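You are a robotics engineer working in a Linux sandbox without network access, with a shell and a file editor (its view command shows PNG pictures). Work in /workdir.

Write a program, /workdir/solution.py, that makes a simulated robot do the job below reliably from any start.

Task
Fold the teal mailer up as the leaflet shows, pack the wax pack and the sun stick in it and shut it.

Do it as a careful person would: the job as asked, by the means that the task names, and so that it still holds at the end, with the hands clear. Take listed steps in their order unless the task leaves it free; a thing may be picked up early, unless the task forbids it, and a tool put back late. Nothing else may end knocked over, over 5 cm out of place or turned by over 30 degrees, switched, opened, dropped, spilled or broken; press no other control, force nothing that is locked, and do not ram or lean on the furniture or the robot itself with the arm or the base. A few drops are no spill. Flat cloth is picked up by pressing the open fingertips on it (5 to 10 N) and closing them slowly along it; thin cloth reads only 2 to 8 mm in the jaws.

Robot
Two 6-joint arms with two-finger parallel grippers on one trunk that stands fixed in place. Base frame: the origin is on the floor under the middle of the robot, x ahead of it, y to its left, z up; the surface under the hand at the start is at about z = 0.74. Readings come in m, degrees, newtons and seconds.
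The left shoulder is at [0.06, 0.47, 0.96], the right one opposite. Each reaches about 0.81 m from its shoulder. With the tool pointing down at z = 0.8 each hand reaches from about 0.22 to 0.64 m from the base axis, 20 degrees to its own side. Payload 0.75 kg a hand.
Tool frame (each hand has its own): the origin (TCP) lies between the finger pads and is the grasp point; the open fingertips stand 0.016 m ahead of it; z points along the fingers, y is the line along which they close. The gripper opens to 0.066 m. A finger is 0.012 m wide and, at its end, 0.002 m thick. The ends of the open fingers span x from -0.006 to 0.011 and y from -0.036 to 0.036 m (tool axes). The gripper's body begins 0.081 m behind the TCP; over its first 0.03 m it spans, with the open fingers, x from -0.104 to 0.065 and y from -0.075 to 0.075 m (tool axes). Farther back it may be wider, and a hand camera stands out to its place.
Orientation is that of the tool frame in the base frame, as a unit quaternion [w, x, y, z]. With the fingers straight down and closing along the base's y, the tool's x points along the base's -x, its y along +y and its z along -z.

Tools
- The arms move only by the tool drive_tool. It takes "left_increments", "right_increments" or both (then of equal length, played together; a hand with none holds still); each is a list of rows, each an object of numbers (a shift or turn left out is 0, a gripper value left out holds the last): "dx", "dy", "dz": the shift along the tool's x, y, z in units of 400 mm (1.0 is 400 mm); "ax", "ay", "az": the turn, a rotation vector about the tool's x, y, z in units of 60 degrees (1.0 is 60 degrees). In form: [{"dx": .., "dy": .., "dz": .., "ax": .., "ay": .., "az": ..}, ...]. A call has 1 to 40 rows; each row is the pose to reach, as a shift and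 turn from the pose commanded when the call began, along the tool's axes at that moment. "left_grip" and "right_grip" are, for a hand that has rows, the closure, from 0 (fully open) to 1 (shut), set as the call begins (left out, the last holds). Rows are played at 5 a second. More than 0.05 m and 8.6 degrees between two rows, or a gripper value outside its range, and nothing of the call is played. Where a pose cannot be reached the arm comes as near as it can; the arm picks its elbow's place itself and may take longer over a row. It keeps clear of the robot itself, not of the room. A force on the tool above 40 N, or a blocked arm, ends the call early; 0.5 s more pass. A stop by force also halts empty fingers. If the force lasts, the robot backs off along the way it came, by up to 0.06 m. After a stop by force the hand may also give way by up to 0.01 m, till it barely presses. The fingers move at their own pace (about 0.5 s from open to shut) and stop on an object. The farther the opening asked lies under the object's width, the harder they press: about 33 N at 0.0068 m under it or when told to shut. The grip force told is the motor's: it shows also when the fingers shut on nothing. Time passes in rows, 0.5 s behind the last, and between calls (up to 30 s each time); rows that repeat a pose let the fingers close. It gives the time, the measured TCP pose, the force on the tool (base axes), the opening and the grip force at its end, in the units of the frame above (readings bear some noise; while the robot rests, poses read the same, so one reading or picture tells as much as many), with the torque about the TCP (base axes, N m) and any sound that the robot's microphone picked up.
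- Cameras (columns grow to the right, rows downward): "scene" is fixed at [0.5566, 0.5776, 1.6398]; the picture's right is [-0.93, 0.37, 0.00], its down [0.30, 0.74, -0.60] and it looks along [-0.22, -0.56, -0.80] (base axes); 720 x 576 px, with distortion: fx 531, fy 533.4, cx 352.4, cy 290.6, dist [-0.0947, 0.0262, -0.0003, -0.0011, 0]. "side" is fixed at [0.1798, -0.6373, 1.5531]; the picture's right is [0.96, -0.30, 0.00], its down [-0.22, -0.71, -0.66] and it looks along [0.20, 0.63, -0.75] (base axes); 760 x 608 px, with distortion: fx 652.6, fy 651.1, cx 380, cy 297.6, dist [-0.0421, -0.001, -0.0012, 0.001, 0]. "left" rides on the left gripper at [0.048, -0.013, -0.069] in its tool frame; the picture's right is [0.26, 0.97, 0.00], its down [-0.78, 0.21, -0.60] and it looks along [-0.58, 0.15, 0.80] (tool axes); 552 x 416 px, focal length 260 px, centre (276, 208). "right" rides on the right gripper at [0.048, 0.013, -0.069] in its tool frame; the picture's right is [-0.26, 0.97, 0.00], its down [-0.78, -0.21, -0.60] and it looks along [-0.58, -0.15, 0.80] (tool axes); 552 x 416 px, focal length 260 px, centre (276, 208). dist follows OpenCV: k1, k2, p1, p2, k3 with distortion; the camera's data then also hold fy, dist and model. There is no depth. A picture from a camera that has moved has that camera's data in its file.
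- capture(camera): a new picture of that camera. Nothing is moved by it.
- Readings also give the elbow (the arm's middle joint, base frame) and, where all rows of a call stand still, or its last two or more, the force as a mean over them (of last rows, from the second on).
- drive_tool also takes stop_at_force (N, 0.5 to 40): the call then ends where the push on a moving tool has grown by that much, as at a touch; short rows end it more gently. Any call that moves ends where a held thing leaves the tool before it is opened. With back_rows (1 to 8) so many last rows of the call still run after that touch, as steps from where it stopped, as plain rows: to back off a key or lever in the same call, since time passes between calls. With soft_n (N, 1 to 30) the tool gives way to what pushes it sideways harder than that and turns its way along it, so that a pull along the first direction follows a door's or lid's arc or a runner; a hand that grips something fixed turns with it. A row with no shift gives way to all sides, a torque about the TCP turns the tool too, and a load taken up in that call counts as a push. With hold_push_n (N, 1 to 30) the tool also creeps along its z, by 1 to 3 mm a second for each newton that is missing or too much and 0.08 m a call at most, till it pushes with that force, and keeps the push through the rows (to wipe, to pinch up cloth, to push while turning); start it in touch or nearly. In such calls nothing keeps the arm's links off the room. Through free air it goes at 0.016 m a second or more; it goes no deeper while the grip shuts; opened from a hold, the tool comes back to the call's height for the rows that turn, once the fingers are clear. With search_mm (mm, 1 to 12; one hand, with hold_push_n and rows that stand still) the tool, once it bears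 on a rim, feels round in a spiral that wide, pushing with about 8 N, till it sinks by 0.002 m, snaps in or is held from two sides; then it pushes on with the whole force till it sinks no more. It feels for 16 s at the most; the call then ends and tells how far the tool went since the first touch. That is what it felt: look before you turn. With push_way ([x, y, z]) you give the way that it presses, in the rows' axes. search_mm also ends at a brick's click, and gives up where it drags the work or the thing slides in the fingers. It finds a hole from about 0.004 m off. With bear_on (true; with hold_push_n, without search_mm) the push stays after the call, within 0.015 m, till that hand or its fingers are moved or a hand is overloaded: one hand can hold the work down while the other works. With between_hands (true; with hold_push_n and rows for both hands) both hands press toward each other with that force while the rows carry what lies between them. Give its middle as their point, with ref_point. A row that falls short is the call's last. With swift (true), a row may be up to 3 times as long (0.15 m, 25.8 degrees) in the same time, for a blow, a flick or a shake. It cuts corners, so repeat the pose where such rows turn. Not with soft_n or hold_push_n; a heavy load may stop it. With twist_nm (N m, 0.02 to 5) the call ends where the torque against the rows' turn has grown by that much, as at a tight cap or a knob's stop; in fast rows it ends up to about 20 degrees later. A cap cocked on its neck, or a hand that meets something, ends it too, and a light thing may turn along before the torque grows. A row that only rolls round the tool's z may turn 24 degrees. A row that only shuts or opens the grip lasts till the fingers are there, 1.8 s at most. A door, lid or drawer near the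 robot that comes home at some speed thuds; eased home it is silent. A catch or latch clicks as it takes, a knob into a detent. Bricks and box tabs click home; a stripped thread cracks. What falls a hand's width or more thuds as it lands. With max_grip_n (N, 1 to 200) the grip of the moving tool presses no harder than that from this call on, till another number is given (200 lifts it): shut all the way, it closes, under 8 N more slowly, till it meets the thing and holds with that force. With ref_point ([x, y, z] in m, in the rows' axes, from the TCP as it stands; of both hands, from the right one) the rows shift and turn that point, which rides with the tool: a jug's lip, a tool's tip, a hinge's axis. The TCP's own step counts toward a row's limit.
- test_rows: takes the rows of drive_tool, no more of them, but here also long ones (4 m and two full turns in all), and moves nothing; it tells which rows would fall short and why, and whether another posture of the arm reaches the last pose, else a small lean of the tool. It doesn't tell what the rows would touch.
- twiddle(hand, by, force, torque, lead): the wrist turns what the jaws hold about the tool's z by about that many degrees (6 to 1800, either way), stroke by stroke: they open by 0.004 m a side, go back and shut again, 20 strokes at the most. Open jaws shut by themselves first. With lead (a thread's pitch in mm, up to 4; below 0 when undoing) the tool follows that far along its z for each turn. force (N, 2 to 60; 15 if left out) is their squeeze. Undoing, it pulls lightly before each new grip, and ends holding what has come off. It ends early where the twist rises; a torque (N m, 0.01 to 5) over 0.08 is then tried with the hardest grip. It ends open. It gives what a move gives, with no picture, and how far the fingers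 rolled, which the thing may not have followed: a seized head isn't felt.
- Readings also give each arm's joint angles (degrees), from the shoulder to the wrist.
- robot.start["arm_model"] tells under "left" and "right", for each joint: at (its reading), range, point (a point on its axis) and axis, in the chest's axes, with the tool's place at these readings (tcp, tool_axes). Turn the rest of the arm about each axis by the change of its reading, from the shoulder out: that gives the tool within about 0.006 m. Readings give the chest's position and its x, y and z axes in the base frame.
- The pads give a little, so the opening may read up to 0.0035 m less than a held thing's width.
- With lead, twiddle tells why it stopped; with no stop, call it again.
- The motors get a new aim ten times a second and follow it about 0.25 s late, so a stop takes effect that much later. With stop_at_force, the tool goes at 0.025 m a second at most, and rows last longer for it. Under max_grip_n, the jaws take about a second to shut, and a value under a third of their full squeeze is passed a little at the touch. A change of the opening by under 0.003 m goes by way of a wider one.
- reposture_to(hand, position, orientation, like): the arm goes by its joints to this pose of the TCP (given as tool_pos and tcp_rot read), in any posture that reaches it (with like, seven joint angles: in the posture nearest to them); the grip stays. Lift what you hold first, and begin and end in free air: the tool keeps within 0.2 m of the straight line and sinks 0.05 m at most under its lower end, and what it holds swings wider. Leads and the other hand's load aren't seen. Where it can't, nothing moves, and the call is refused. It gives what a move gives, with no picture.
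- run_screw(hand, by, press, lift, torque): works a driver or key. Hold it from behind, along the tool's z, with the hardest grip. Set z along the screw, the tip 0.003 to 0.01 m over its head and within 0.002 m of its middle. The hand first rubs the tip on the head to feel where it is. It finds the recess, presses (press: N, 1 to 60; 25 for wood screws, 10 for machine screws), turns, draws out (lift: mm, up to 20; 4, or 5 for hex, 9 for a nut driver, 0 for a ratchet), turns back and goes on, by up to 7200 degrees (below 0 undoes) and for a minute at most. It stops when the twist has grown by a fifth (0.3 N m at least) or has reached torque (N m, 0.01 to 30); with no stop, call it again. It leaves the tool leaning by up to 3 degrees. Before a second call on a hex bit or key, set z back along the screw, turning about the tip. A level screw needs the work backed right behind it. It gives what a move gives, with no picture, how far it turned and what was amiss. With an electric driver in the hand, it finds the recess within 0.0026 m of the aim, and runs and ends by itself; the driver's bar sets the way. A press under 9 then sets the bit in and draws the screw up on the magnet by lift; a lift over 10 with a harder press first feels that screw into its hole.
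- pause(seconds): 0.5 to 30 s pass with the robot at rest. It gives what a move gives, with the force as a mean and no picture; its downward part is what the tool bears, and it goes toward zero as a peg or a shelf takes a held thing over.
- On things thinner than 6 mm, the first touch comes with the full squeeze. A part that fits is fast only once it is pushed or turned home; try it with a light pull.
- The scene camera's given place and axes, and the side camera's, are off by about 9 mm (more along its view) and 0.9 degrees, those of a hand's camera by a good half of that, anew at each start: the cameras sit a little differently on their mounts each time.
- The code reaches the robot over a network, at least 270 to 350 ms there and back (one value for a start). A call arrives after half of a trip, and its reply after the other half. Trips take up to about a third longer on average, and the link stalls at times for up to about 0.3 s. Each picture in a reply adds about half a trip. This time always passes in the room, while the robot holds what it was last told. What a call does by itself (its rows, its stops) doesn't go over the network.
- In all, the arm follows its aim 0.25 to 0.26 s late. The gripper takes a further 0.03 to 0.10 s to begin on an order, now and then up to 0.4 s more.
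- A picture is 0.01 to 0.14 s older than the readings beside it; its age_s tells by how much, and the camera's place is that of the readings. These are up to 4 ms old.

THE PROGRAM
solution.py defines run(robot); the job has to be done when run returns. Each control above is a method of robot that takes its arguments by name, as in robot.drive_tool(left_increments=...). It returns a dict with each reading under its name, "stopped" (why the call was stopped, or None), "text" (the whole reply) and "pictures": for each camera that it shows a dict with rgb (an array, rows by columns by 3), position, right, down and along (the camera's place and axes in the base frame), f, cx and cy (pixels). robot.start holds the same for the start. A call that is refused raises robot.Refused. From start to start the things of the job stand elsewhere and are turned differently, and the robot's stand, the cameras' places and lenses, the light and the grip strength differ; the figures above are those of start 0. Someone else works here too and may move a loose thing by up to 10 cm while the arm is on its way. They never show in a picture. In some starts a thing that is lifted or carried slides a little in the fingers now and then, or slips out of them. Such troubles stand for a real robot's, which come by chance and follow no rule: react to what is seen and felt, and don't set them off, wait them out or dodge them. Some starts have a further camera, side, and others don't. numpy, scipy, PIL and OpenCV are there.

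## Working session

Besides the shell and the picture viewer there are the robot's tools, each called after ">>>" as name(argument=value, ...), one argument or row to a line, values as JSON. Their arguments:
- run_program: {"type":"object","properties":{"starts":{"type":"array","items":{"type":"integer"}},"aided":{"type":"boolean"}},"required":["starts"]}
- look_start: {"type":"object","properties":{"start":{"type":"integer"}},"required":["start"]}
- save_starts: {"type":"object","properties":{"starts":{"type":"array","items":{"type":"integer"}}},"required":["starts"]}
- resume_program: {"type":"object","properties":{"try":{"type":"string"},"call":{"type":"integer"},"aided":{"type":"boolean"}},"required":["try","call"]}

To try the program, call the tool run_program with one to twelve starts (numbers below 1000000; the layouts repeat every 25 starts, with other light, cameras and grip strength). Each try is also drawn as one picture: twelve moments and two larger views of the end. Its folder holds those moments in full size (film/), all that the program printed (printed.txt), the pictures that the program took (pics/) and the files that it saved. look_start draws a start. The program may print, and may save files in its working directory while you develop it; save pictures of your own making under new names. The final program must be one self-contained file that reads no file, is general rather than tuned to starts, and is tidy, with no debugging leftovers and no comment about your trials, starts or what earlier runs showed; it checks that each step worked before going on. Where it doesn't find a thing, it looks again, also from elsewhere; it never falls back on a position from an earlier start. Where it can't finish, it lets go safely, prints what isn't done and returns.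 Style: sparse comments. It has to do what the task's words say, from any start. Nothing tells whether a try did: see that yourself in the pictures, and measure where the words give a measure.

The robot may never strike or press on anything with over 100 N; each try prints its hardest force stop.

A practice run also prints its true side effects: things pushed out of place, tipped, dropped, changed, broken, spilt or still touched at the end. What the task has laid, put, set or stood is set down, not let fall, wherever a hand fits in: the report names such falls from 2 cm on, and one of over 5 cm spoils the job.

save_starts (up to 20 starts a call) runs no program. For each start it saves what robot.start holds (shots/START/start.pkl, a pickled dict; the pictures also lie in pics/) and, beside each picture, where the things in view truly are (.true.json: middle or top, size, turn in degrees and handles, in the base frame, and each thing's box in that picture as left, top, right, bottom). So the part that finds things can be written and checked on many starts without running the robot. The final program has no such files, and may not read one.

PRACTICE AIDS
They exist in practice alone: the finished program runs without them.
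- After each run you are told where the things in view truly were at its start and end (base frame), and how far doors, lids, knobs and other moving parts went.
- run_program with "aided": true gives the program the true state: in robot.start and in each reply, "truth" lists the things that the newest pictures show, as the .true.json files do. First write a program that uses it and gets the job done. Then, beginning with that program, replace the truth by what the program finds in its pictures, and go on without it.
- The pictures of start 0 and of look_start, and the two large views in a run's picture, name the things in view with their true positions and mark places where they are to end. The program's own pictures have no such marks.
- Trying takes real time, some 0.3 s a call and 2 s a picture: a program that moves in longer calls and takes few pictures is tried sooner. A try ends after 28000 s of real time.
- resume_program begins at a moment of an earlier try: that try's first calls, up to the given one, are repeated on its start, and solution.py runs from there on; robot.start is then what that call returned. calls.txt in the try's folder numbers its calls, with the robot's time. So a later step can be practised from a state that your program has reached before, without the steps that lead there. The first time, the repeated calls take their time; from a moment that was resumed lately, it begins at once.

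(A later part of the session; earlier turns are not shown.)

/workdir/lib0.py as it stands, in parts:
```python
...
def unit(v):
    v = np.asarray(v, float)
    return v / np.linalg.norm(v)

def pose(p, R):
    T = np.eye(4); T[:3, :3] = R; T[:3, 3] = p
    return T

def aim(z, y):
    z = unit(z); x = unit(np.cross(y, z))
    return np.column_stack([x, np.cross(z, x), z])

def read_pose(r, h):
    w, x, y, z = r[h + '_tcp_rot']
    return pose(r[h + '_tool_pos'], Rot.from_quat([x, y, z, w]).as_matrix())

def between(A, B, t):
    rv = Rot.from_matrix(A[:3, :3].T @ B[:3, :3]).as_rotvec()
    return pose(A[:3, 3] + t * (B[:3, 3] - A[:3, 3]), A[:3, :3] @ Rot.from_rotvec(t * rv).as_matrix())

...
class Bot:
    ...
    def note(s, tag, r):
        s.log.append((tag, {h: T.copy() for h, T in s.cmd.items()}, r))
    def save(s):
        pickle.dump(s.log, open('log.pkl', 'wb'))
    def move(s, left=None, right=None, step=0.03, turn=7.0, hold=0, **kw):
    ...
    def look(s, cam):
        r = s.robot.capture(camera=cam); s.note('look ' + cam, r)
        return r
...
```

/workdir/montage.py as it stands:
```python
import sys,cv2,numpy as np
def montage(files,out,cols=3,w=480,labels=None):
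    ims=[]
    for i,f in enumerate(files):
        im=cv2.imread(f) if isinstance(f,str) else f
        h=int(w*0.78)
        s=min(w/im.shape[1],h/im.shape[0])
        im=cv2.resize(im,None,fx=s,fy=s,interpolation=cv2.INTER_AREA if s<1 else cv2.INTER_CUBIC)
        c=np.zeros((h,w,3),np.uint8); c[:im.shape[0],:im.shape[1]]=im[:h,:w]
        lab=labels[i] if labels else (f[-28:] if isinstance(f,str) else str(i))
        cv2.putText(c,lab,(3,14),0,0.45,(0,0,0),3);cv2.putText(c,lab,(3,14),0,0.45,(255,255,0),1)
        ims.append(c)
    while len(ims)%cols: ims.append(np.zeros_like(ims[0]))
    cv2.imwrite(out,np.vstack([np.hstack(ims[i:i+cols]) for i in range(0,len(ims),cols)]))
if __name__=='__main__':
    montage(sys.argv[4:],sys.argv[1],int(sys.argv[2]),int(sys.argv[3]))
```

>>> run_program(
  starts=[20],
  aided=true,
)

```text
start 20: the program ran to its end; ended at 66 s after 40 calls; force stops 0; side effects: none; picture: runs/003_start20/film.png
truly, at the start (base frame, m): teal mailer middle [0.383, -0.073, 0.741], turned -105.0 degrees; wax pack middle [0.322, 0.274, 0.75], turned -65.0 degrees; teal mailer inside top [0.386, -0.074, 0.743], turned -105.0 degrees; sun stick middle [0.463, -0.28, 0.749], turned -32.0 degrees; teal mailer right wall top middle [0.343, -0.217, 0.741], turned to -0.0 degrees (shut 90.0, open 0.0); teal mailer right outer wall middle [0.352, -0.184, 0.741], turned to -0.0 degrees (shut 90.0, open 0.0); teal mailer left front ear middle [0.333, 0.046, 0.741], turned to -0.0 degrees (shut 90.0, open 0.0); teal mailer right inner wall middle [0.334, -0.25, 0.741], turned to -0.0 degrees (shut 90.0, open 0.0); teal mailer right back ear middle [0.432, -0.191, 0.741], turned to 0.0 degrees (shut 90.0, open 0.0); teal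 mailer left outer wall middle [0.413, 0.038, 0.741], turned to -0.0 degrees (shut 90.0, open 0.0); teal mailer left wall top middle [0.422, 0.072, 0.741], turned to -0.0 degrees (shut 90.0, open 0.0); teal mailer left inner wall middle [0.431, 0.105, 0.741], turned to -0.0 degrees (shut 90.0, open 0.0); teal mailer right front ear middle [0.28, -0.15, 0.741], turned to -0.0 degrees (shut 90.0, open 0.0); teal mailer front wall middle [0.305, -0.052, 0.741], turned to 0.0 degrees (shut 90.0, open 0.0); teal mailer right lid wing middle [0.511, -0.206, 0.741], turned to 0.0 degrees (shut 90.0, open 0.0); teal mailer back wall middle [0.46, -0.094, 0.741], turned to -0.0 degrees (shut 90.0, open 0.0)
truly, at the end (base frame, m): teal mailer middle [0.383, -0.073, 0.741], turned -105.0 degrees; wax pack middle [0.322, 0.274, 0.75], turned -65.0 degrees; teal mailer inside top [0.386, -0.074, 0.743], turned -105.0 degrees; sun stick middle [0.463, -0.28, 0.749], turned -32.0 degrees; teal mailer right inner wall middle [0.334, -0.25, 0.741], turned to -0.0 degrees (shut 90.0, open 0.0); teal mailer right wall top middle [0.343, -0.217, 0.741], turned to -0.0 degrees (shut 90.0, open 0.0); teal mailer right outer wall middle [0.352, -0.184, 0.741], turned to -0.0 degrees (shut 90.0, open 0.0); teal mailer right front ear middle [0.28, -0.15, 0.741], turned to -0.0 degrees (shut 90.0, open 0.0); teal mailer right back ear middle [0.432, -0.191, 0.741], turned to 0.0 degrees (shut 90.0, open 0.0); teal mailer left inner wall middle [0.431, 0.105, 0.741], turned to -0.0 degrees (shut 90.0, open 0.0); teal mailer front wall middle [0.305, -0.052, 0.741], turned to 0.0 degrees (shut 90.0, open 0.0); teal mailer back wall middle [0.46, -0.094, 0.741], turned to -0.0 degrees (shut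 90.0, open 0.0); teal mailer left wall top middle [0.422, 0.072, 0.741], turned to -0.0 degrees (shut 90.0, open 0.0); teal mailer left front ear middle [0.333, 0.046, 0.741], turned to -0.0 degrees (shut 90.0, open 0.0); teal mailer left outer wall middle [0.413, 0.038, 0.741], turned to -0.0 degrees (shut 90.0, open 0.0); teal mailer lid middle [0.536, -0.115, 0.741], turned to -0.0 degrees (shut 90.0, open 0.0)
truly, parts that move: teal mailer right wall top turns from 90 (shut) to 0 (open) degrees: -0 at the start, -0 to -0 on the way, -0 at the end; teal mailer right outer wall turns from 90 (shut) to 0 (open) degrees: -0 at the start, -0 to -0 on the way, -0 at the end; teal mailer left front ear turns from 90 (shut) to 0 (open) degrees: -0 at the start, -0 to -0 on the way, -0 at the end; teal mailer right inner wall turns from 90 (shut) to 0 (open) degrees: -0 at the start, -0 to -0 on the way, -0 at the end; teal mailer right back ear turns from 90 (shut) to 0 (open) degrees: 0 at the start, 0 to 0 on the way, 0 at the end; teal mailer left outer wall turns from 90 (shut) to 0 (open) degrees: -0 at the start, -0 to -0 on the way, -0 at the end; teal mailer left wall top turns from 90 (shut) to 0 (open) degrees: -0 at the start, -0 to -0 on the way, -0 at the end; teal mailer left inner wall turns from 90 (shut) to 0 (open) degrees: -0 at the start, -0 to -0 on the way, -0 at the end
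p_force: 0.1
left_joint angles: [26.7, -15.8, 0.0, 118.5, 0.5, 77.1, 26.8]
left_elbow: [0.0372, 0.4841, 1.2654]
right_tool_pos: [0.2992, -0.3484, 0.9991]
right_tcp_rot: [-0.001, 0.001, 1.0, 0.001]
right_ft_force: [6.0, 3.6, 1.0]
right_wrist_torque: [-0.07, 0.04, -0.1]
right_grip_width: 0.0662
right_grasp_force: 0.1
right_joint angles: [26.9, -15.7, 0.0, 118.4, 0.1, 77.4, 26.9]
right_elbow: [0.0396, -0.4795, 1.2677]
left joints allow a turn about the tool's z of: [200.0, -150.0]
right joints allow a turn about the tool's z of: [140.0, -200.0]
chest position: [-0.0, -0.0001, 0.9599]
chest axes: [[1.0, 0.0, 0.0], [0.0, 1.0, 0.0], [0.0, 0.0, 1.0]]
dict_keys(['stopped', 'text', 'taken', 'truth', 'pictures'])
taken
left (array([-1. ,  1.2,  0.6]), array([-0. , -0.4, -0.2])) [-7.6, 11.4, -3.9] [54.8, 32.8, 0.0, 58.7, 13.4, 97.9, 55.3] 6.6
left (array([ 3.3,  0.6, -5.4]), array([0.6, 0.4, 0.6])) [6.2, -8.2, -1.0] [56.1, 22.0, 0.0, 93.6, 11.6, 51.6, 50.6] 9.0
left (array([-0.9, -2.9,  5.7]), array([-0.5, -0.3, -0.2])) [-2.2, 2.2, 2.2] [49.9, 24.5, 0.0, 102.9, 37.4, 33.2, -68.6] 13.3
left (array([-0.2, -5.8,  7.5]), array([-0.8, -0.4, -0.2])) [1.0, -1.1, 3.4] [47.9, 28.4, 0.0, 112.4, 104.3, 19.1, -135.1] 15.6
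left (array([ 1.5, -3.8,  6.9]), array([-0.8, -1. , -0.4])) [0.9, -0.7, 1.8] [47.6, 28.4, 0.0, 112.6, 105.7, 19.1, -58.9] 19.7
left (array([ 1.2, -4.9,  7.7]), array([-0.7, -0.4, -0.3])) [0.6, -1.6, 3.6] [40.9, 34.0, 0.0, 124.2, 140.2, 52.2, -75.6] 22.3
left (array([-0.7,  5. , -9.4]), array([0.8, 0.9, 0.1])) [0.5, 0.4, -5.1] [49.2, 25.9, 0.0, 103.6, 37.8, 33.2, -69.4] 27.2
0.0001 23.3
right (array([ 0.9, -1.7, -0.1]), array([-0.5, -0.1,  0.1])) [-7.8, -11.1, -3.2] [54.7, 33.4, 0.0, 57.8, 13.3, 98.7, 55.6] 38.1
right (array([ 2.7,  0.7, -6.5]), array([-1.1,  0.2, -0.8])) [6.6, 8.9, -1.6] [56.5, 22.3, 0.0, 93.2, 10.9, 51.9, 51.5] 40.6
right (array([0.4, 2. , 4.2]), array([ 0.2, -0.3, -0.1])) [-1.3, -0.7, 3.0] [49.8, 24.6, 0.0, 102.9, 37.1, 33.1, -68.3] 44.9
right (array([1.9, 4.2, 6.5]), array([ 0.3, -0.6,  0.1])) [0.7, 0.5, 3.0] [47.7, 28.4, 0.0, 112.2, 103.3, 18.6, -134.4] 47.1
right (array([0.8, 2.6, 4.3]), array([ 0. , -0.6,  0.2])) [-1.8, -1.9, 1.3] [47.7, 28.5, 0.0, 112.5, 103.7, 18.7, -56.8] 51.2
right (array([2.3, 4.1, 5.3]), array([ 0.3, -0.6,  0. ])) [1.3, 2.5, 3.1] [40.9, 34.3, 0.0, 124.1, 140.5, 51.9, -76.1] 53.9
right (array([ -0.3,  -6.5, -11. ]), array([-1.2,  0.3, -0.2])) [0.2, 0.1, -5.4] [49.3, 25.8, 0.0, 103.9, 37.0, 32.7, -69.0] 58.8
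0.0 22.8
```

```bash
cd /workdir; ls runs/003_start20 runs/003_start20/pics; head -c 1500 runs/003_start20/printed.txt; head -5 runs/003_start20/calls.txt; python3 montage.py tmp/m.png 5 400 runs/003_start20/pics/*.png
```

```text
runs/003_start20:
calls.txt
film
film.png
log.pkl
pics
printed.txt
solution.py

runs/003_start20/pics:
000_left.json
000_left.png
000_right.json
000_right.png
000_scene.json
000_scene.png
000_side.json
000_side.png
002_scene.json
002_scene.png
004_left.json
004_left.png
007_left.json
007_left.png
009_left.json
009_left.png
012_left.json
012_left.png
014_left.json
014_left.png
017_left.json
017_left.png
019_left.json
019_left.png
021_scene.json
021_scene.png
023_left.json
023_left.png
024_side.json
024_side.png
028_right.json
028_right.png
031_right.json
031_right.png
033_right.json
033_right.png
036_right.json
036_right.png
038_right.json
038_right.png
041_right.json
041_right.png
043_right.json
043_right.png
045_scene.json
045_scene.png
047_right.json
047_right.png
048_side.json
048_side.png
dict_keys(['stopped', 'text', 'clock', 'left_tool_pos', 'left_tcp_rot', 'left_ft_force', 'left_wrist_torque', 'left_grip_width', 'left_grasp_force', 'left_joint angles', 'left_elbow', 'right_tool_pos', 'right_tcp_rot', 'right_ft_force', 'right_wrist_torque', 'right_grip_width', 'right_grasp_force', 'right_joint angles', 'right_elbow', "left joints allow a turn about the tool's z of", "right joints allow a turn about the tool's z of", 'chest position', 'chest axes', 'truth', 'pictures'])
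clock: 2.7
left_tool_pos: [0.2997, 0.3473, 0.9991]
left_tcp_rot: [0.0, -0.002, 1.0, -0.005]
left_ft_force: [5.8, -4.0, 2.5]
left_wrist_torque: [0.06, 0.04, 0.06]
left_grip_width: 0.0659
left_grasp_force: 0.1
left_joint angles: [26.7, -15.8, 0.0, 118.5, 0.5, 77.1, 26.8]
left_elbow: [0.0372, 0.4841, 1.2654]
right_tool_pos: [0.2992, -0.3484, 0.9991]
right_tcp_rot: [-0.001, 0.001, 1.0, 0.001]
right_ft_force: [6.0, 3.6, 1.0]
right_wrist_torque: [-0.07, 0.04, -0.1]
right_grip_width: 0.0662
right_grasp_force: 0.1
right_joint angles: [26.9, -15.7, 0.0, 118.4, 0.1, 77.4, 26.9]
right_elbow: [0.0396, -0.4795, 1.2677]
left joints allow a turn about the tool's z of: [200.0, -150.0]
right joints allow a turn about the tool's z of: [140.0, -200.0]
chest position: [-0.0, -0.0001, 0.9599]
chest axes: [[1.0, 0.0, 0.0], [0.0, 1.0, 0.0], [0.0, 0.0, 1.0]]
dict_keys(['stopped', 'text', 'taken', 'truth', 'pictures'])
taken
left (array([-1. ,  1.2,  0.6]), array([-0. , -0.4, -0.2])) [-7.6, 11.4, -3.9] [54.8, 32.8, 0.1 2.7 s drive_tool
2 3.0 s capture
3 6.6 s drive_tool
4 6.9 s capture
5 9.0 s drive_tool
```

View /workdir/tmp/m.png

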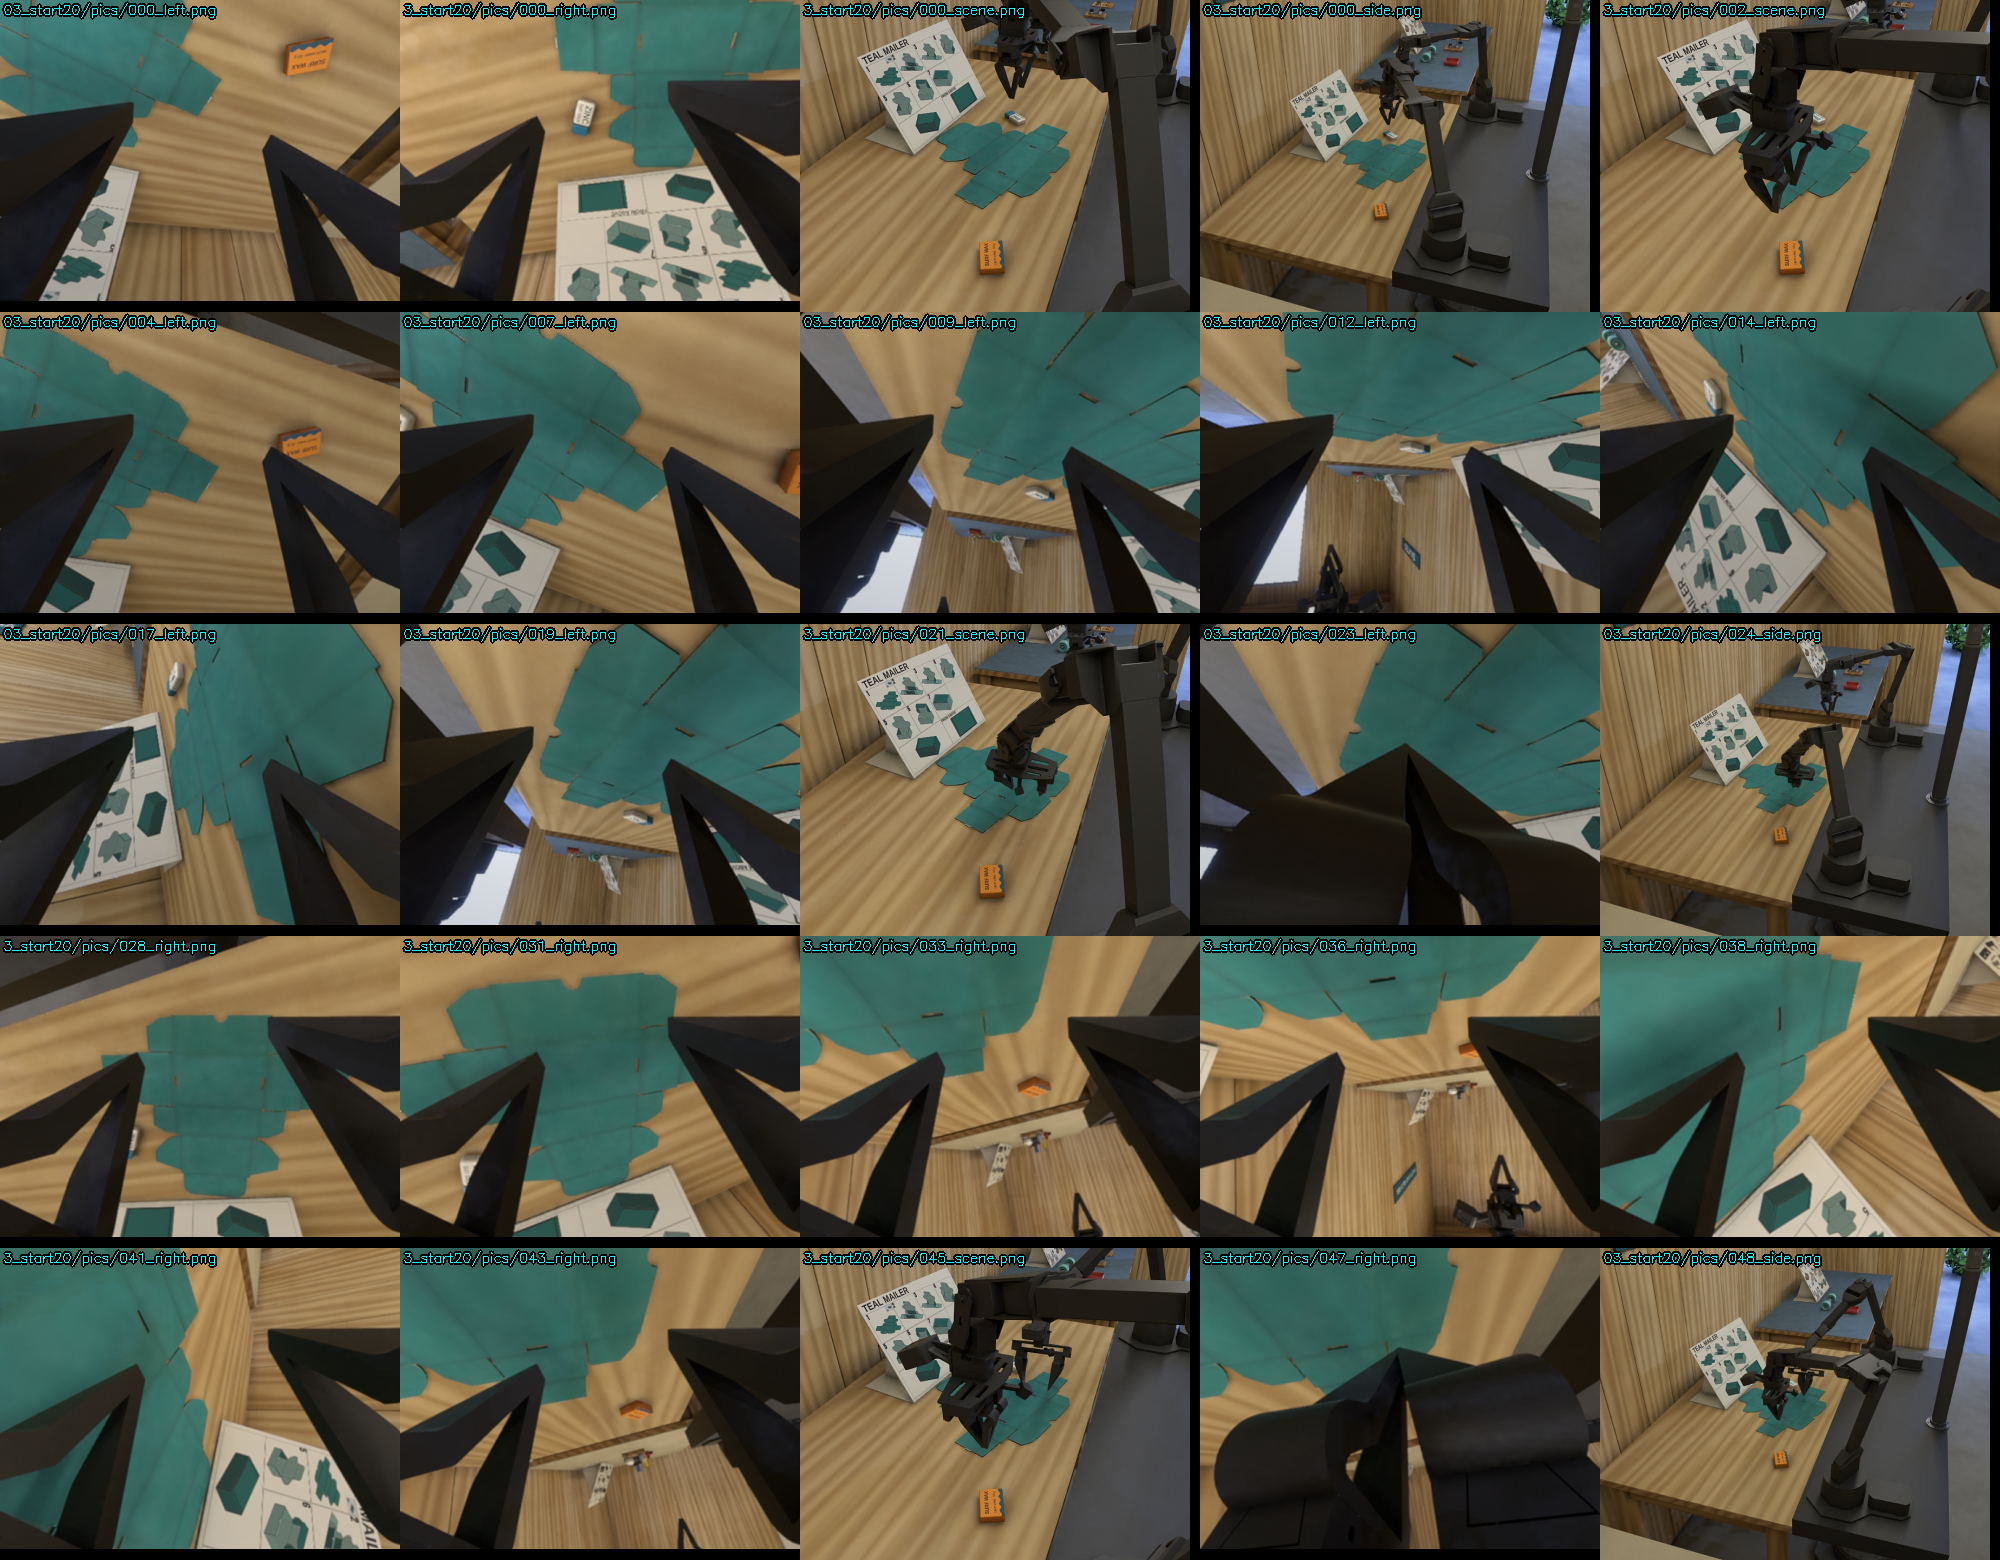

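```bash
cd /workdir; cat > vis0.py <<'E'
import cv2, numpy as np, pickle
from scipy.spatial.transform import Rotation as Rot
from scipy.optimize import least_squares
from lib0 import *
HALF = [(0,-102),(5.5,-103.3),(9.5,-106.8),(11.3,-112),(80,-112),(80,-109.7),(101,-108.3),(124.8,-95),(124.8,-55),(123,-49.6),(146.4,-49.5),(146.4,-46.5),(153,-45.5),(213.5,-42.5),
 (213.5,42.5),(153,45.5),(146.4,46.5),(146.4,49.5),(123,49.6),(124.8,55),(124.8,95),(101,108.3),(80,109.7),(74,112.5),(88.5,119),(99.5,125.5),(108,133),(117,143),(125.7,156),(125.7,180),(73,199.5),(72,206.5),(67.3,206.5),(66.8,245),(65,251),(60.5,257.3),(53,262),(44,263.6),(0,263.6)]
OUT = np.array(HALF+[(-x,y) for x,y in HALF[-2:0:-1]])/1000
def samples(step=0.004):
    P=[];N=[]
    for a,b in zip(OUT,np.roll(OUT,-1,0)):
        L=np.linalg.norm(b-a)
        if L<0.0055: continue
        n=max(1,int((L-.003)/step)); t=(b-a)/L
        for i in range(n):
            P.append(a+t*(.0015+(L-.003)*(i+.5)/n)); N.append([t[1],-t[0]])
    P=np.array(P);N=np.array(N)
    return np.c_[P,0*P[:,0]],np.c_[N,0*P[:,0]]
def cam_pose(p):
    R=np.column_stack([p['right'],p['down'],p['along']]); u,_,v=np.linalg.svd(R)
    return pose(p['position'],u@v)
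def project(p,C,P):
    q=(P-C[:3,3])@C[:3,:3]; z=np.maximum(q[...,2],1e-3)
    x=q[...,0]/z;y=q[...,1]/z
    if 'dist' in p:
        k1,k2,p1,p2,k3=p['dist'];r2=x*x+y*y;f=1+k1*r2+k2*r2**2+k3*r2**3
        x,y=x*f+2*p1*x*y+p2*(r2+2*x*x),y*f+p1*(r2+2*y*y)+2*p2*x*y
    return np.stack([p['f']*x+p['cx'],p.get('fy',p['f'])*y+p['cy']],-1)
def delta(v): return pose(v[:3],Rot.from_rotvec(v[3:6]).as_matrix())
def edges(rgb,uv,n,reach):
    s=np.arange(-reach-5,reach+5.1,.5)
    q=(uv[:,None]+n[:,None]*s[None,:,None]).astype(np.float32)
    pr=cv2.remap(rgb,q[...,0],q[...,1],cv2.INTER_LINEAR,borderValue=0)
    d=pr[...,1]-pr[...,0]; t=d/(pr[...,1]+pr[...,0]+6)
    k=7
    good=(t[:,:-2*k]>.15)&(t[:,2*k:]<-.04)&(pr[:,2*k:,0]>50)
    mid=(d[:,:-2*k]+d[:,2*k:])/2
    e=d[:,k:-k]-mid
    cr=(e[:,:-1]>0)&(e[:,1:]<=0)&good[:,:-1]&(d[:,k-2:-k-3]-d[:,k+3:-k+2]>.3*(d[:,:-2*k-1]-d[:,2*k:-1]))
    pos=s[k:-k-1]+.5*e[:,:-1]/np.maximum(e[:,:-1]-e[:,1:],1e-6)
    cost=np.where(cr,np.abs(pos),1e3); j=cost.argmin(1); i=np.arange(len(uv))
    return pos[i,j],cost[i,j]<=reach
def fit_cam(p,M,C0=None,show=None,sig=(.01,.08),reaches=(40,25,15,8,4,3)):
    C0=cam_pose(p) if C0 is None else C0
    P,N=samples(); P=P@M[:3,:3].T+M[:3,3]; N=N@M[:3,:3].T; Tn=np.cross([0,0,1],N)
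    rgb=cv2.GaussianBlur(p['rgb'].astype(np.float32),(0,0),.7); v=np.zeros(6)
    for reach in reaches:
        C=C0@delta(v); uv=project(p,C,P); t=project(p,C,P+.001*Tn)-uv
        n=np.c_[t[:,1],-t[:,0]]; n/=np.linalg.norm(n,axis=1,keepdims=True)+1e-9
        n*=np.sign(np.sum(n*(project(p,C,P+.001*N)-uv),1))[:,None]
        off,ok=edges(rgb,uv,n,reach); ok&=((P-C[:3,3])@C[:3,2]>.02)
        q=uv+n*off[:,None]
        def f(v):
            r=np.sum((project(p,C0@delta(v),P[ok])-q[ok])*n[ok],1); c=max(reach/5,.7)
            return np.r_[np.sign(r)*c*np.sqrt(np.log1p((r/c)**2))*.5,v[:3]/sig[0],v[3:]/sig[1]]
        s=least_squares(f,v,x_scale=.01); v=s.x
    C=C0@delta(v)
    if show is not None:
        im=cv2.resize(p['rgb'][...,::-1],None,fx=2,fy=2)
        for a,o in zip(project(p,C,P),ok):
            if np.abs(a).max()<2000: cv2.circle(im,tuple(np.int32(a*2+1)),1,(0,255,0) if o else (0,0,255),-1)
        show.append(im)
    return C,ok.sum(),np.sqrt(np.mean(off[ok]**2)),np.linalg.inv(s.jac.T@s.jac)
LOC={'':(0,0),' back wall':(0,80.6),' front wall':(0,-80.4),' lid':(0,159.4),' tuck flap':(0,234.7)}
for sd,sg in ((' left',-1),(' right',1)):
    for k,(x,y) in {' back ear':(101.3,79),' front ear':(101.3,-79),' inner wall':(183.9,0),' lid wing':(95,159),' outer wall':(115,0),' wall top':(149.9,0)}.items(): LOC[sd+k]=(sg*x,y)
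def true_flat(things):
    A=[];B=[]
    for t in things:
        k=t['name'][11:]
        if t['name'].startswith('teal') and k in LOC: A.append(LOC[k]);B.append(t['centre'][:2])
    A=np.array(A)/1000;B=np.array(B);a=A-A.mean(0);b=B-B.mean(0)
    th=np.arctan2(np.sum(a[:,0]*b[:,1]-a[:,1]*b[:,0]),np.sum(a*b)); R=Rot.from_euler('z',th).as_matrix()
    return pose(np.r_[B.mean(0)-R[:2,:2]@A.mean(0),.7422],R)
E
cat > a1.py <<'E'
from vis0 import *
from montage import montage
np.set_printoptions(precision=1,suppress=True,linewidth=160)
log=pickle.load(open('runs/003_start20/log.pkl','rb'))
M=true_flat(log[1][2]['truth']); show=[]
for tag,cmd,r in log:
    if tag=='move': last=r;continue
    cam=tag[5:];p=r['pictures'][cam]
    C,n,rms,cov=fit_cam(p,M,show=show,sig=(.01,.08) if cam in cmd else (.01,.02))
    C0=cam_pose(p)
    if cam in cmd:
        T=read_pose(last,cam); X=np.linalg.inv(T)@C0; Tt=C@np.linalg.inv(X)
        D=np.linalg.inv(T)@Tt
        print(cam,n,round(rms,2),'tcp err base',1000*(Tt[:3,3]-T[:3,3]),'tool',1000*D[:3,3],'rot base',np.degrees(Rot.from_matrix(Tt[:3,:3]@T[:3,:3].T).as_rotvec()),'tool',np.degrees(Rot.from_matrix(D[:3,:3]).as_rotvec()),1000*np.sqrt(np.diag(cov))[:3])
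    else: print(cam,n,round(rms,2),1000*(C[:3,3]-C0[:3,3]))
montage(show,'tmp/m.png',5,400)
E
python3 a1.py
```

```text
scene 177 0.41 [  6.6 -17.   -3.4]
left 194 0.44 tcp err base [ 4.2  5.3 -9.9] tool [-6.8  5.4  8.4] rot base [ 3.6 -2.  -0.3] tool [-3.6 -2.  -0.7] [3.3 1.8 1.6]
left 176 0.56 tcp err base [  2.9   1.5 -11.6] tool [-3.   4.6 10.7] rot base [ 3.1 -1.5 -1.7] tool [-3.1 -1.   2. ] [1.5 1.3 1. ]
left 166 0.32 tcp err base [ -5.9  -4.4 -11.5] tool [ 2.2 -6.  12.1] rot base [ 2.9 -0.1 -2.9] tool [1.4 2.8 2.5] [0.9 1.3 0.6]
left 173 0.31 tcp err base [ -9.2 -15.2  -6.5] tool [ -6.  -12.2  13.2] rot base [ 0.4  0.  -4.3] tool [ 3.1 -0.3  3. ] [0.9 0.8 0.3]
left 170 0.35 tcp err base [ -8.  -15.   -7.1] tool [ 9.7 -7.7 13.7] rot base [ 0.1 -0.3 -4.1] tool [1.1 2.6 3. ] [1.  0.6 0.5]
left 183 0.48 tcp err base [-10.  -18.4  -1.8] tool [14.8 -3.5 14.5] rot base [-0.9 -0.2 -4.4] tool [0.9 4.1 1.4] [0.9 0.6 0.3]
left 189 0.52 tcp err base [ -5.4  -3.7 -11.4] tool [ 2.6 -5.2 11.8] rot base [ 2.8  0.  -3.1] tool [1.6 2.8 2.6] [0.7 1.1 0.5]
scene 275 0.38 [  6.4 -18.9  -6.5]
left 107 0.56 tcp err base [ -5.7  -4.1 -11.5] tool [ 2.3 -5.5 12. ] rot base [ 2.7 -0.  -3.1] tool [1.6 2.8 2.7] [0.8 1.  0.5]
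side 260 0.27 [-0.8 -5.8  2.9]
right 230 0.34 tcp err base [ 10.5 -12.4   5.5] tool [ -8.6 -12.4  -8.1] rot base [-0.1  2.5 -0.9] tool [-0.1  2.5  0.9] [2.9 2.  0.9]
right 214 0.49 tcp err base [ 10.1 -15.6   3.1] tool [-10.3 -14.1  -7.2] rot base [-0.2  2.7 -2.3] tool [0.2 2.  3. ] [1.5 0.9 0.4]
right 111 0.47 tcp err base [ 8.6 -4.6  8.1] tool [-0.3 -8.6 -9.3] rot base [ 1.   3.6 -2.4] tool [-1.8 -0.9  3.9] [3.2 2.4 1.7]
right 126 0.34 tcp err base [12.8 -6.8 11.7] tool [ -3.5 -15.3 -10. ] rot base [ 2.3  2.7 -2.3] tool [-0.3 -1.5  3.9] [2.9 1.3 1.1]
right 134 0.39 tcp err base [ 16.6 -12.3   5. ] tool [-17.3  -9.   -8.4] rot base [ 1.8  1.8 -3.3] tool [-0.8 -1.2  3.9] [1.9 1.8 0.8]
right 113 0.34 tcp err base [ 20.5 -17.    5. ] tool [-24.6   0.8 -11.4] rot base [ 1.7  0.4 -4.8] tool [-1.5 -4.1  2.5] [3.3 4.4 1.5]
right 109 0.32 tcp err base [ 9.  -5.   8.7] tool [  0.   -9.  -10.1] rot base [ 1.   3.7 -2.4] tool [-2.  -1.   3.9] [2.9 2.2 1.4]
scene 199 0.4 [  6.7 -18.   -5.4]
right 72 0.45 tcp err base [ 7.  -4.9  6.9] tool [ 0.8 -7.  -8.5] rot base [ 1.2  3.2 -2.7] tool [-1.5 -1.3  3.9] [3.6 3.5 1.8]
side 244 0.3 [-1.4 -5.6  2. ]
```

View /workdir/tmp/m.png

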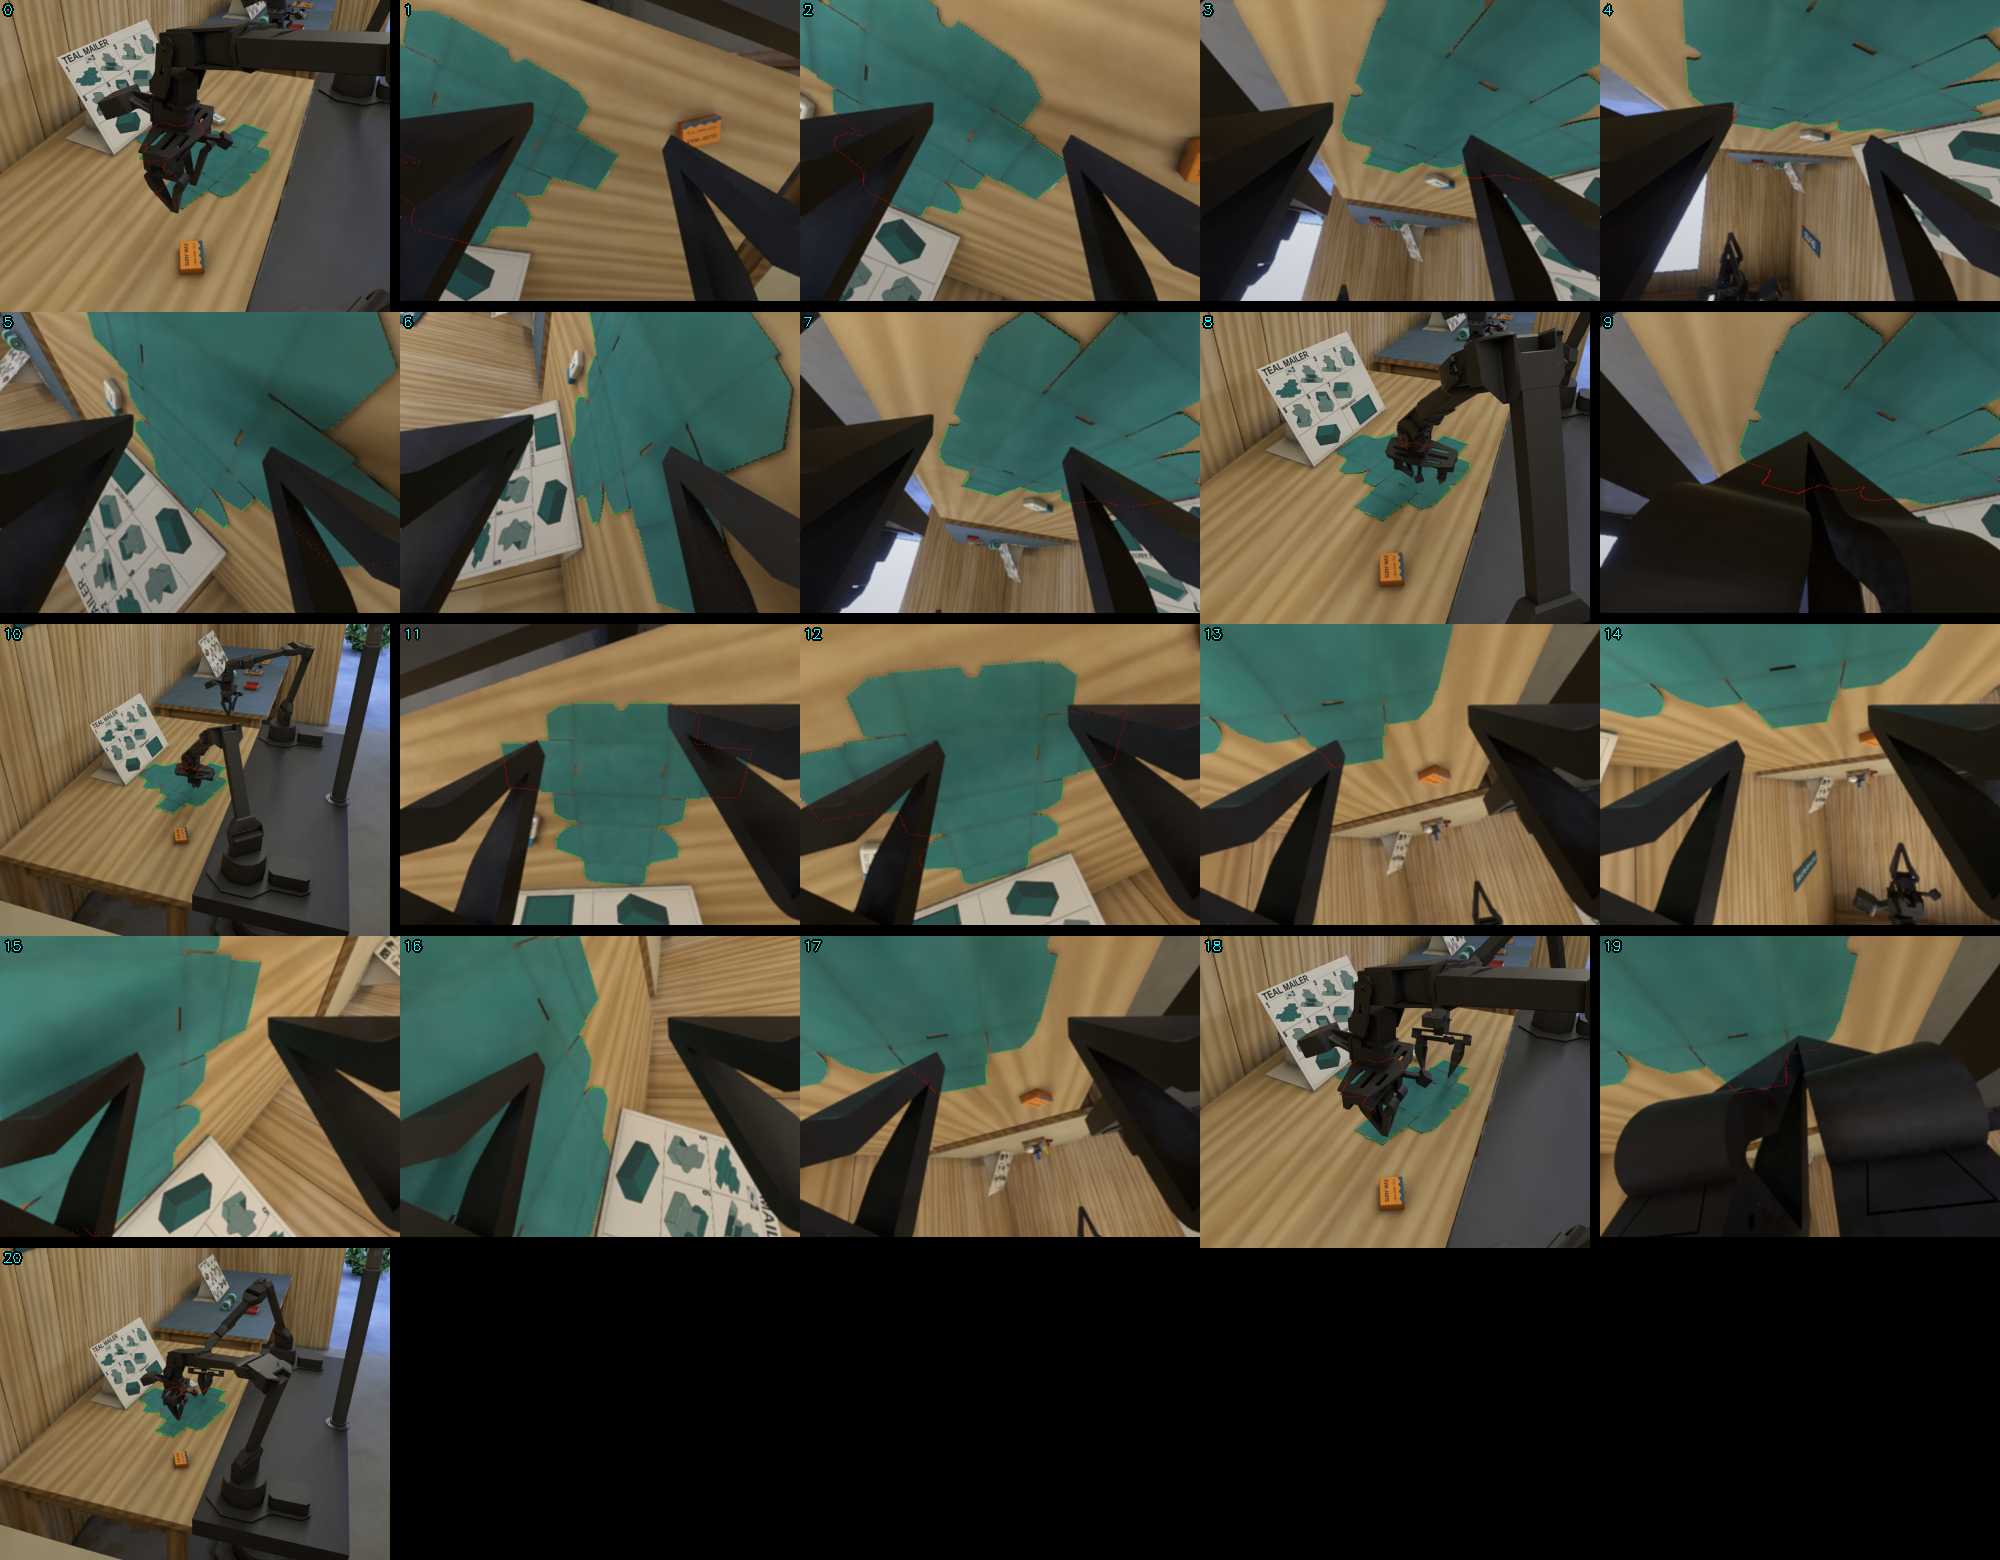

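```bash
cd /workdir; cat > kin0.py <<'E'
class Chain:
    def __init__(s, start, h):
        m = start['arm_model'][h]; k = [0, 1, 3, 4, 5, 6]
        base = pose(start['chest position'], np.array(start['chest axes']).T)
        s.q0 = np.radians(m['at'])[k]; s.range = np.radians(m['range'])[k]
        s.point = np.array(m['point'])[k] @ base[:3, :3].T + base[:3, 3]
        s.axis = np.array([unit(a) for a in np.array(m['axis'])[k]]) @ base[:3, :3].T
        s.home = base @ pose(m['tcp'], Rot.from_matrix(np.array(m['tool_axes']).T).as_matrix())
    def fk(s, q):
        T = np.eye(4); pts = []; axs = []
        for p, a, R in zip(s.point, s.axis, Rot.from_rotvec(s.axis * (q - s.q0)[:, None]).as_matrix()):
            pts.append(T[:3, :3] @ p + T[:3, 3]); axs.append(T[:3, :3] @ a)
            T = T @ pose(p - R @ p, R)
        return T @ s.home, np.array(pts), np.array(axs)
    def ik(s, G, q, n=30):
        q = np.array(q, float)
        for _ in range(n):
            T, pts, axs = s.fk(q)
            e = np.r_[G[:3, 3] - T[:3, 3], .2 * Rot.from_matrix(G[:3, :3] @ T[:3, :3].T).as_rotvec()]
            if np.linalg.norm(e) < 2e-5: break
            J = np.vstack([np.cross(axs, T[:3, 3] - pts).T, .2 * axs.T])
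            d = np.linalg.solve(J.T @ J + 2e-5 * np.eye(6), J.T @ e)
            q = np.clip(q + d / max(1, np.abs(d).max() / .4), s.range[:, 0], s.range[:, 1])
        return q, np.linalg.norm(e)
def joints(r, h):
    return np.radians(r[h + '_joint angles'])[[0, 1, 3, 4, 5, 6]]
E
cat > e2.py <<'E'
def run(robot):
    b = Bot(robot); b.note('start', robot.start)
    D = aim([0, 0, -1], [0, 1, 0])
    c = [t for t in robot.start['truth'] if t['name'] == 'teal mailer'][0]['centre']
    r = b.move(pose([.3, .4, 1.0], D), pose([.3, -.4, 1.0], D))
    b.look('scene')
    rng = np.random.default_rng(1)
    for h, sg in (('left', 1), ('right', -1)):
        ch = Chain(robot.start, h); k = 0
        for trial in range(3000):
            if k >= 26: break
            p = np.array([rng.uniform(.25, .45), sg * rng.uniform(-.08, .18), rng.uniform(.84, .93)])
            z = unit([rng.uniform(-.5, .6), sg * rng.uniform(-1.1, .3), -1])
            R = aim(z, [0, 1, 0]) @ Rot.from_euler('z', rng.uniform(-130, 130), degrees=True).as_matrix()
            G = pose(p, R); al = R @ [-.58, .15 * sg, .8]; cp = p + R @ [.048, -.013 * sg, -.069]
            d = unit(np.array(c) - cp)
            if d @ al < .8 or d @ (R @ [-.78, .21 * sg, -.6]) > 0.15: continue
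            q = joints(b.r, h); good = True
            for t in np.linspace(0, 1, 9)[1:]:
                q2, e = ch.ik(between(b.cmd[h], G, t), q)
                good &= e < 1e-3 and np.abs(q2 - q).max() < .5 and q2[2] > .35 and abs(q2[5]) < 2.8 and abs(q2[3]) < 2.8; q = q2
                if not good: break
            if not good: continue
            r = b.move(**{h: G}, hold=1, step=.04, turn=8.4); b.look(h); k += 1
        b.move(**{h: b.cmd[h], h + '_grip': 1}, hold=3); b.look(h)
        b.move(**{h: b.cmd[h], h + '_grip': .5}, hold=3); b.look(h)
        b.move(**{h: pose([.3, .4 * sg, 1.0], D)})
    b.save()
E
cat lib0.py kin0.py e2.py > solution.py
```

```text
(no output)
```

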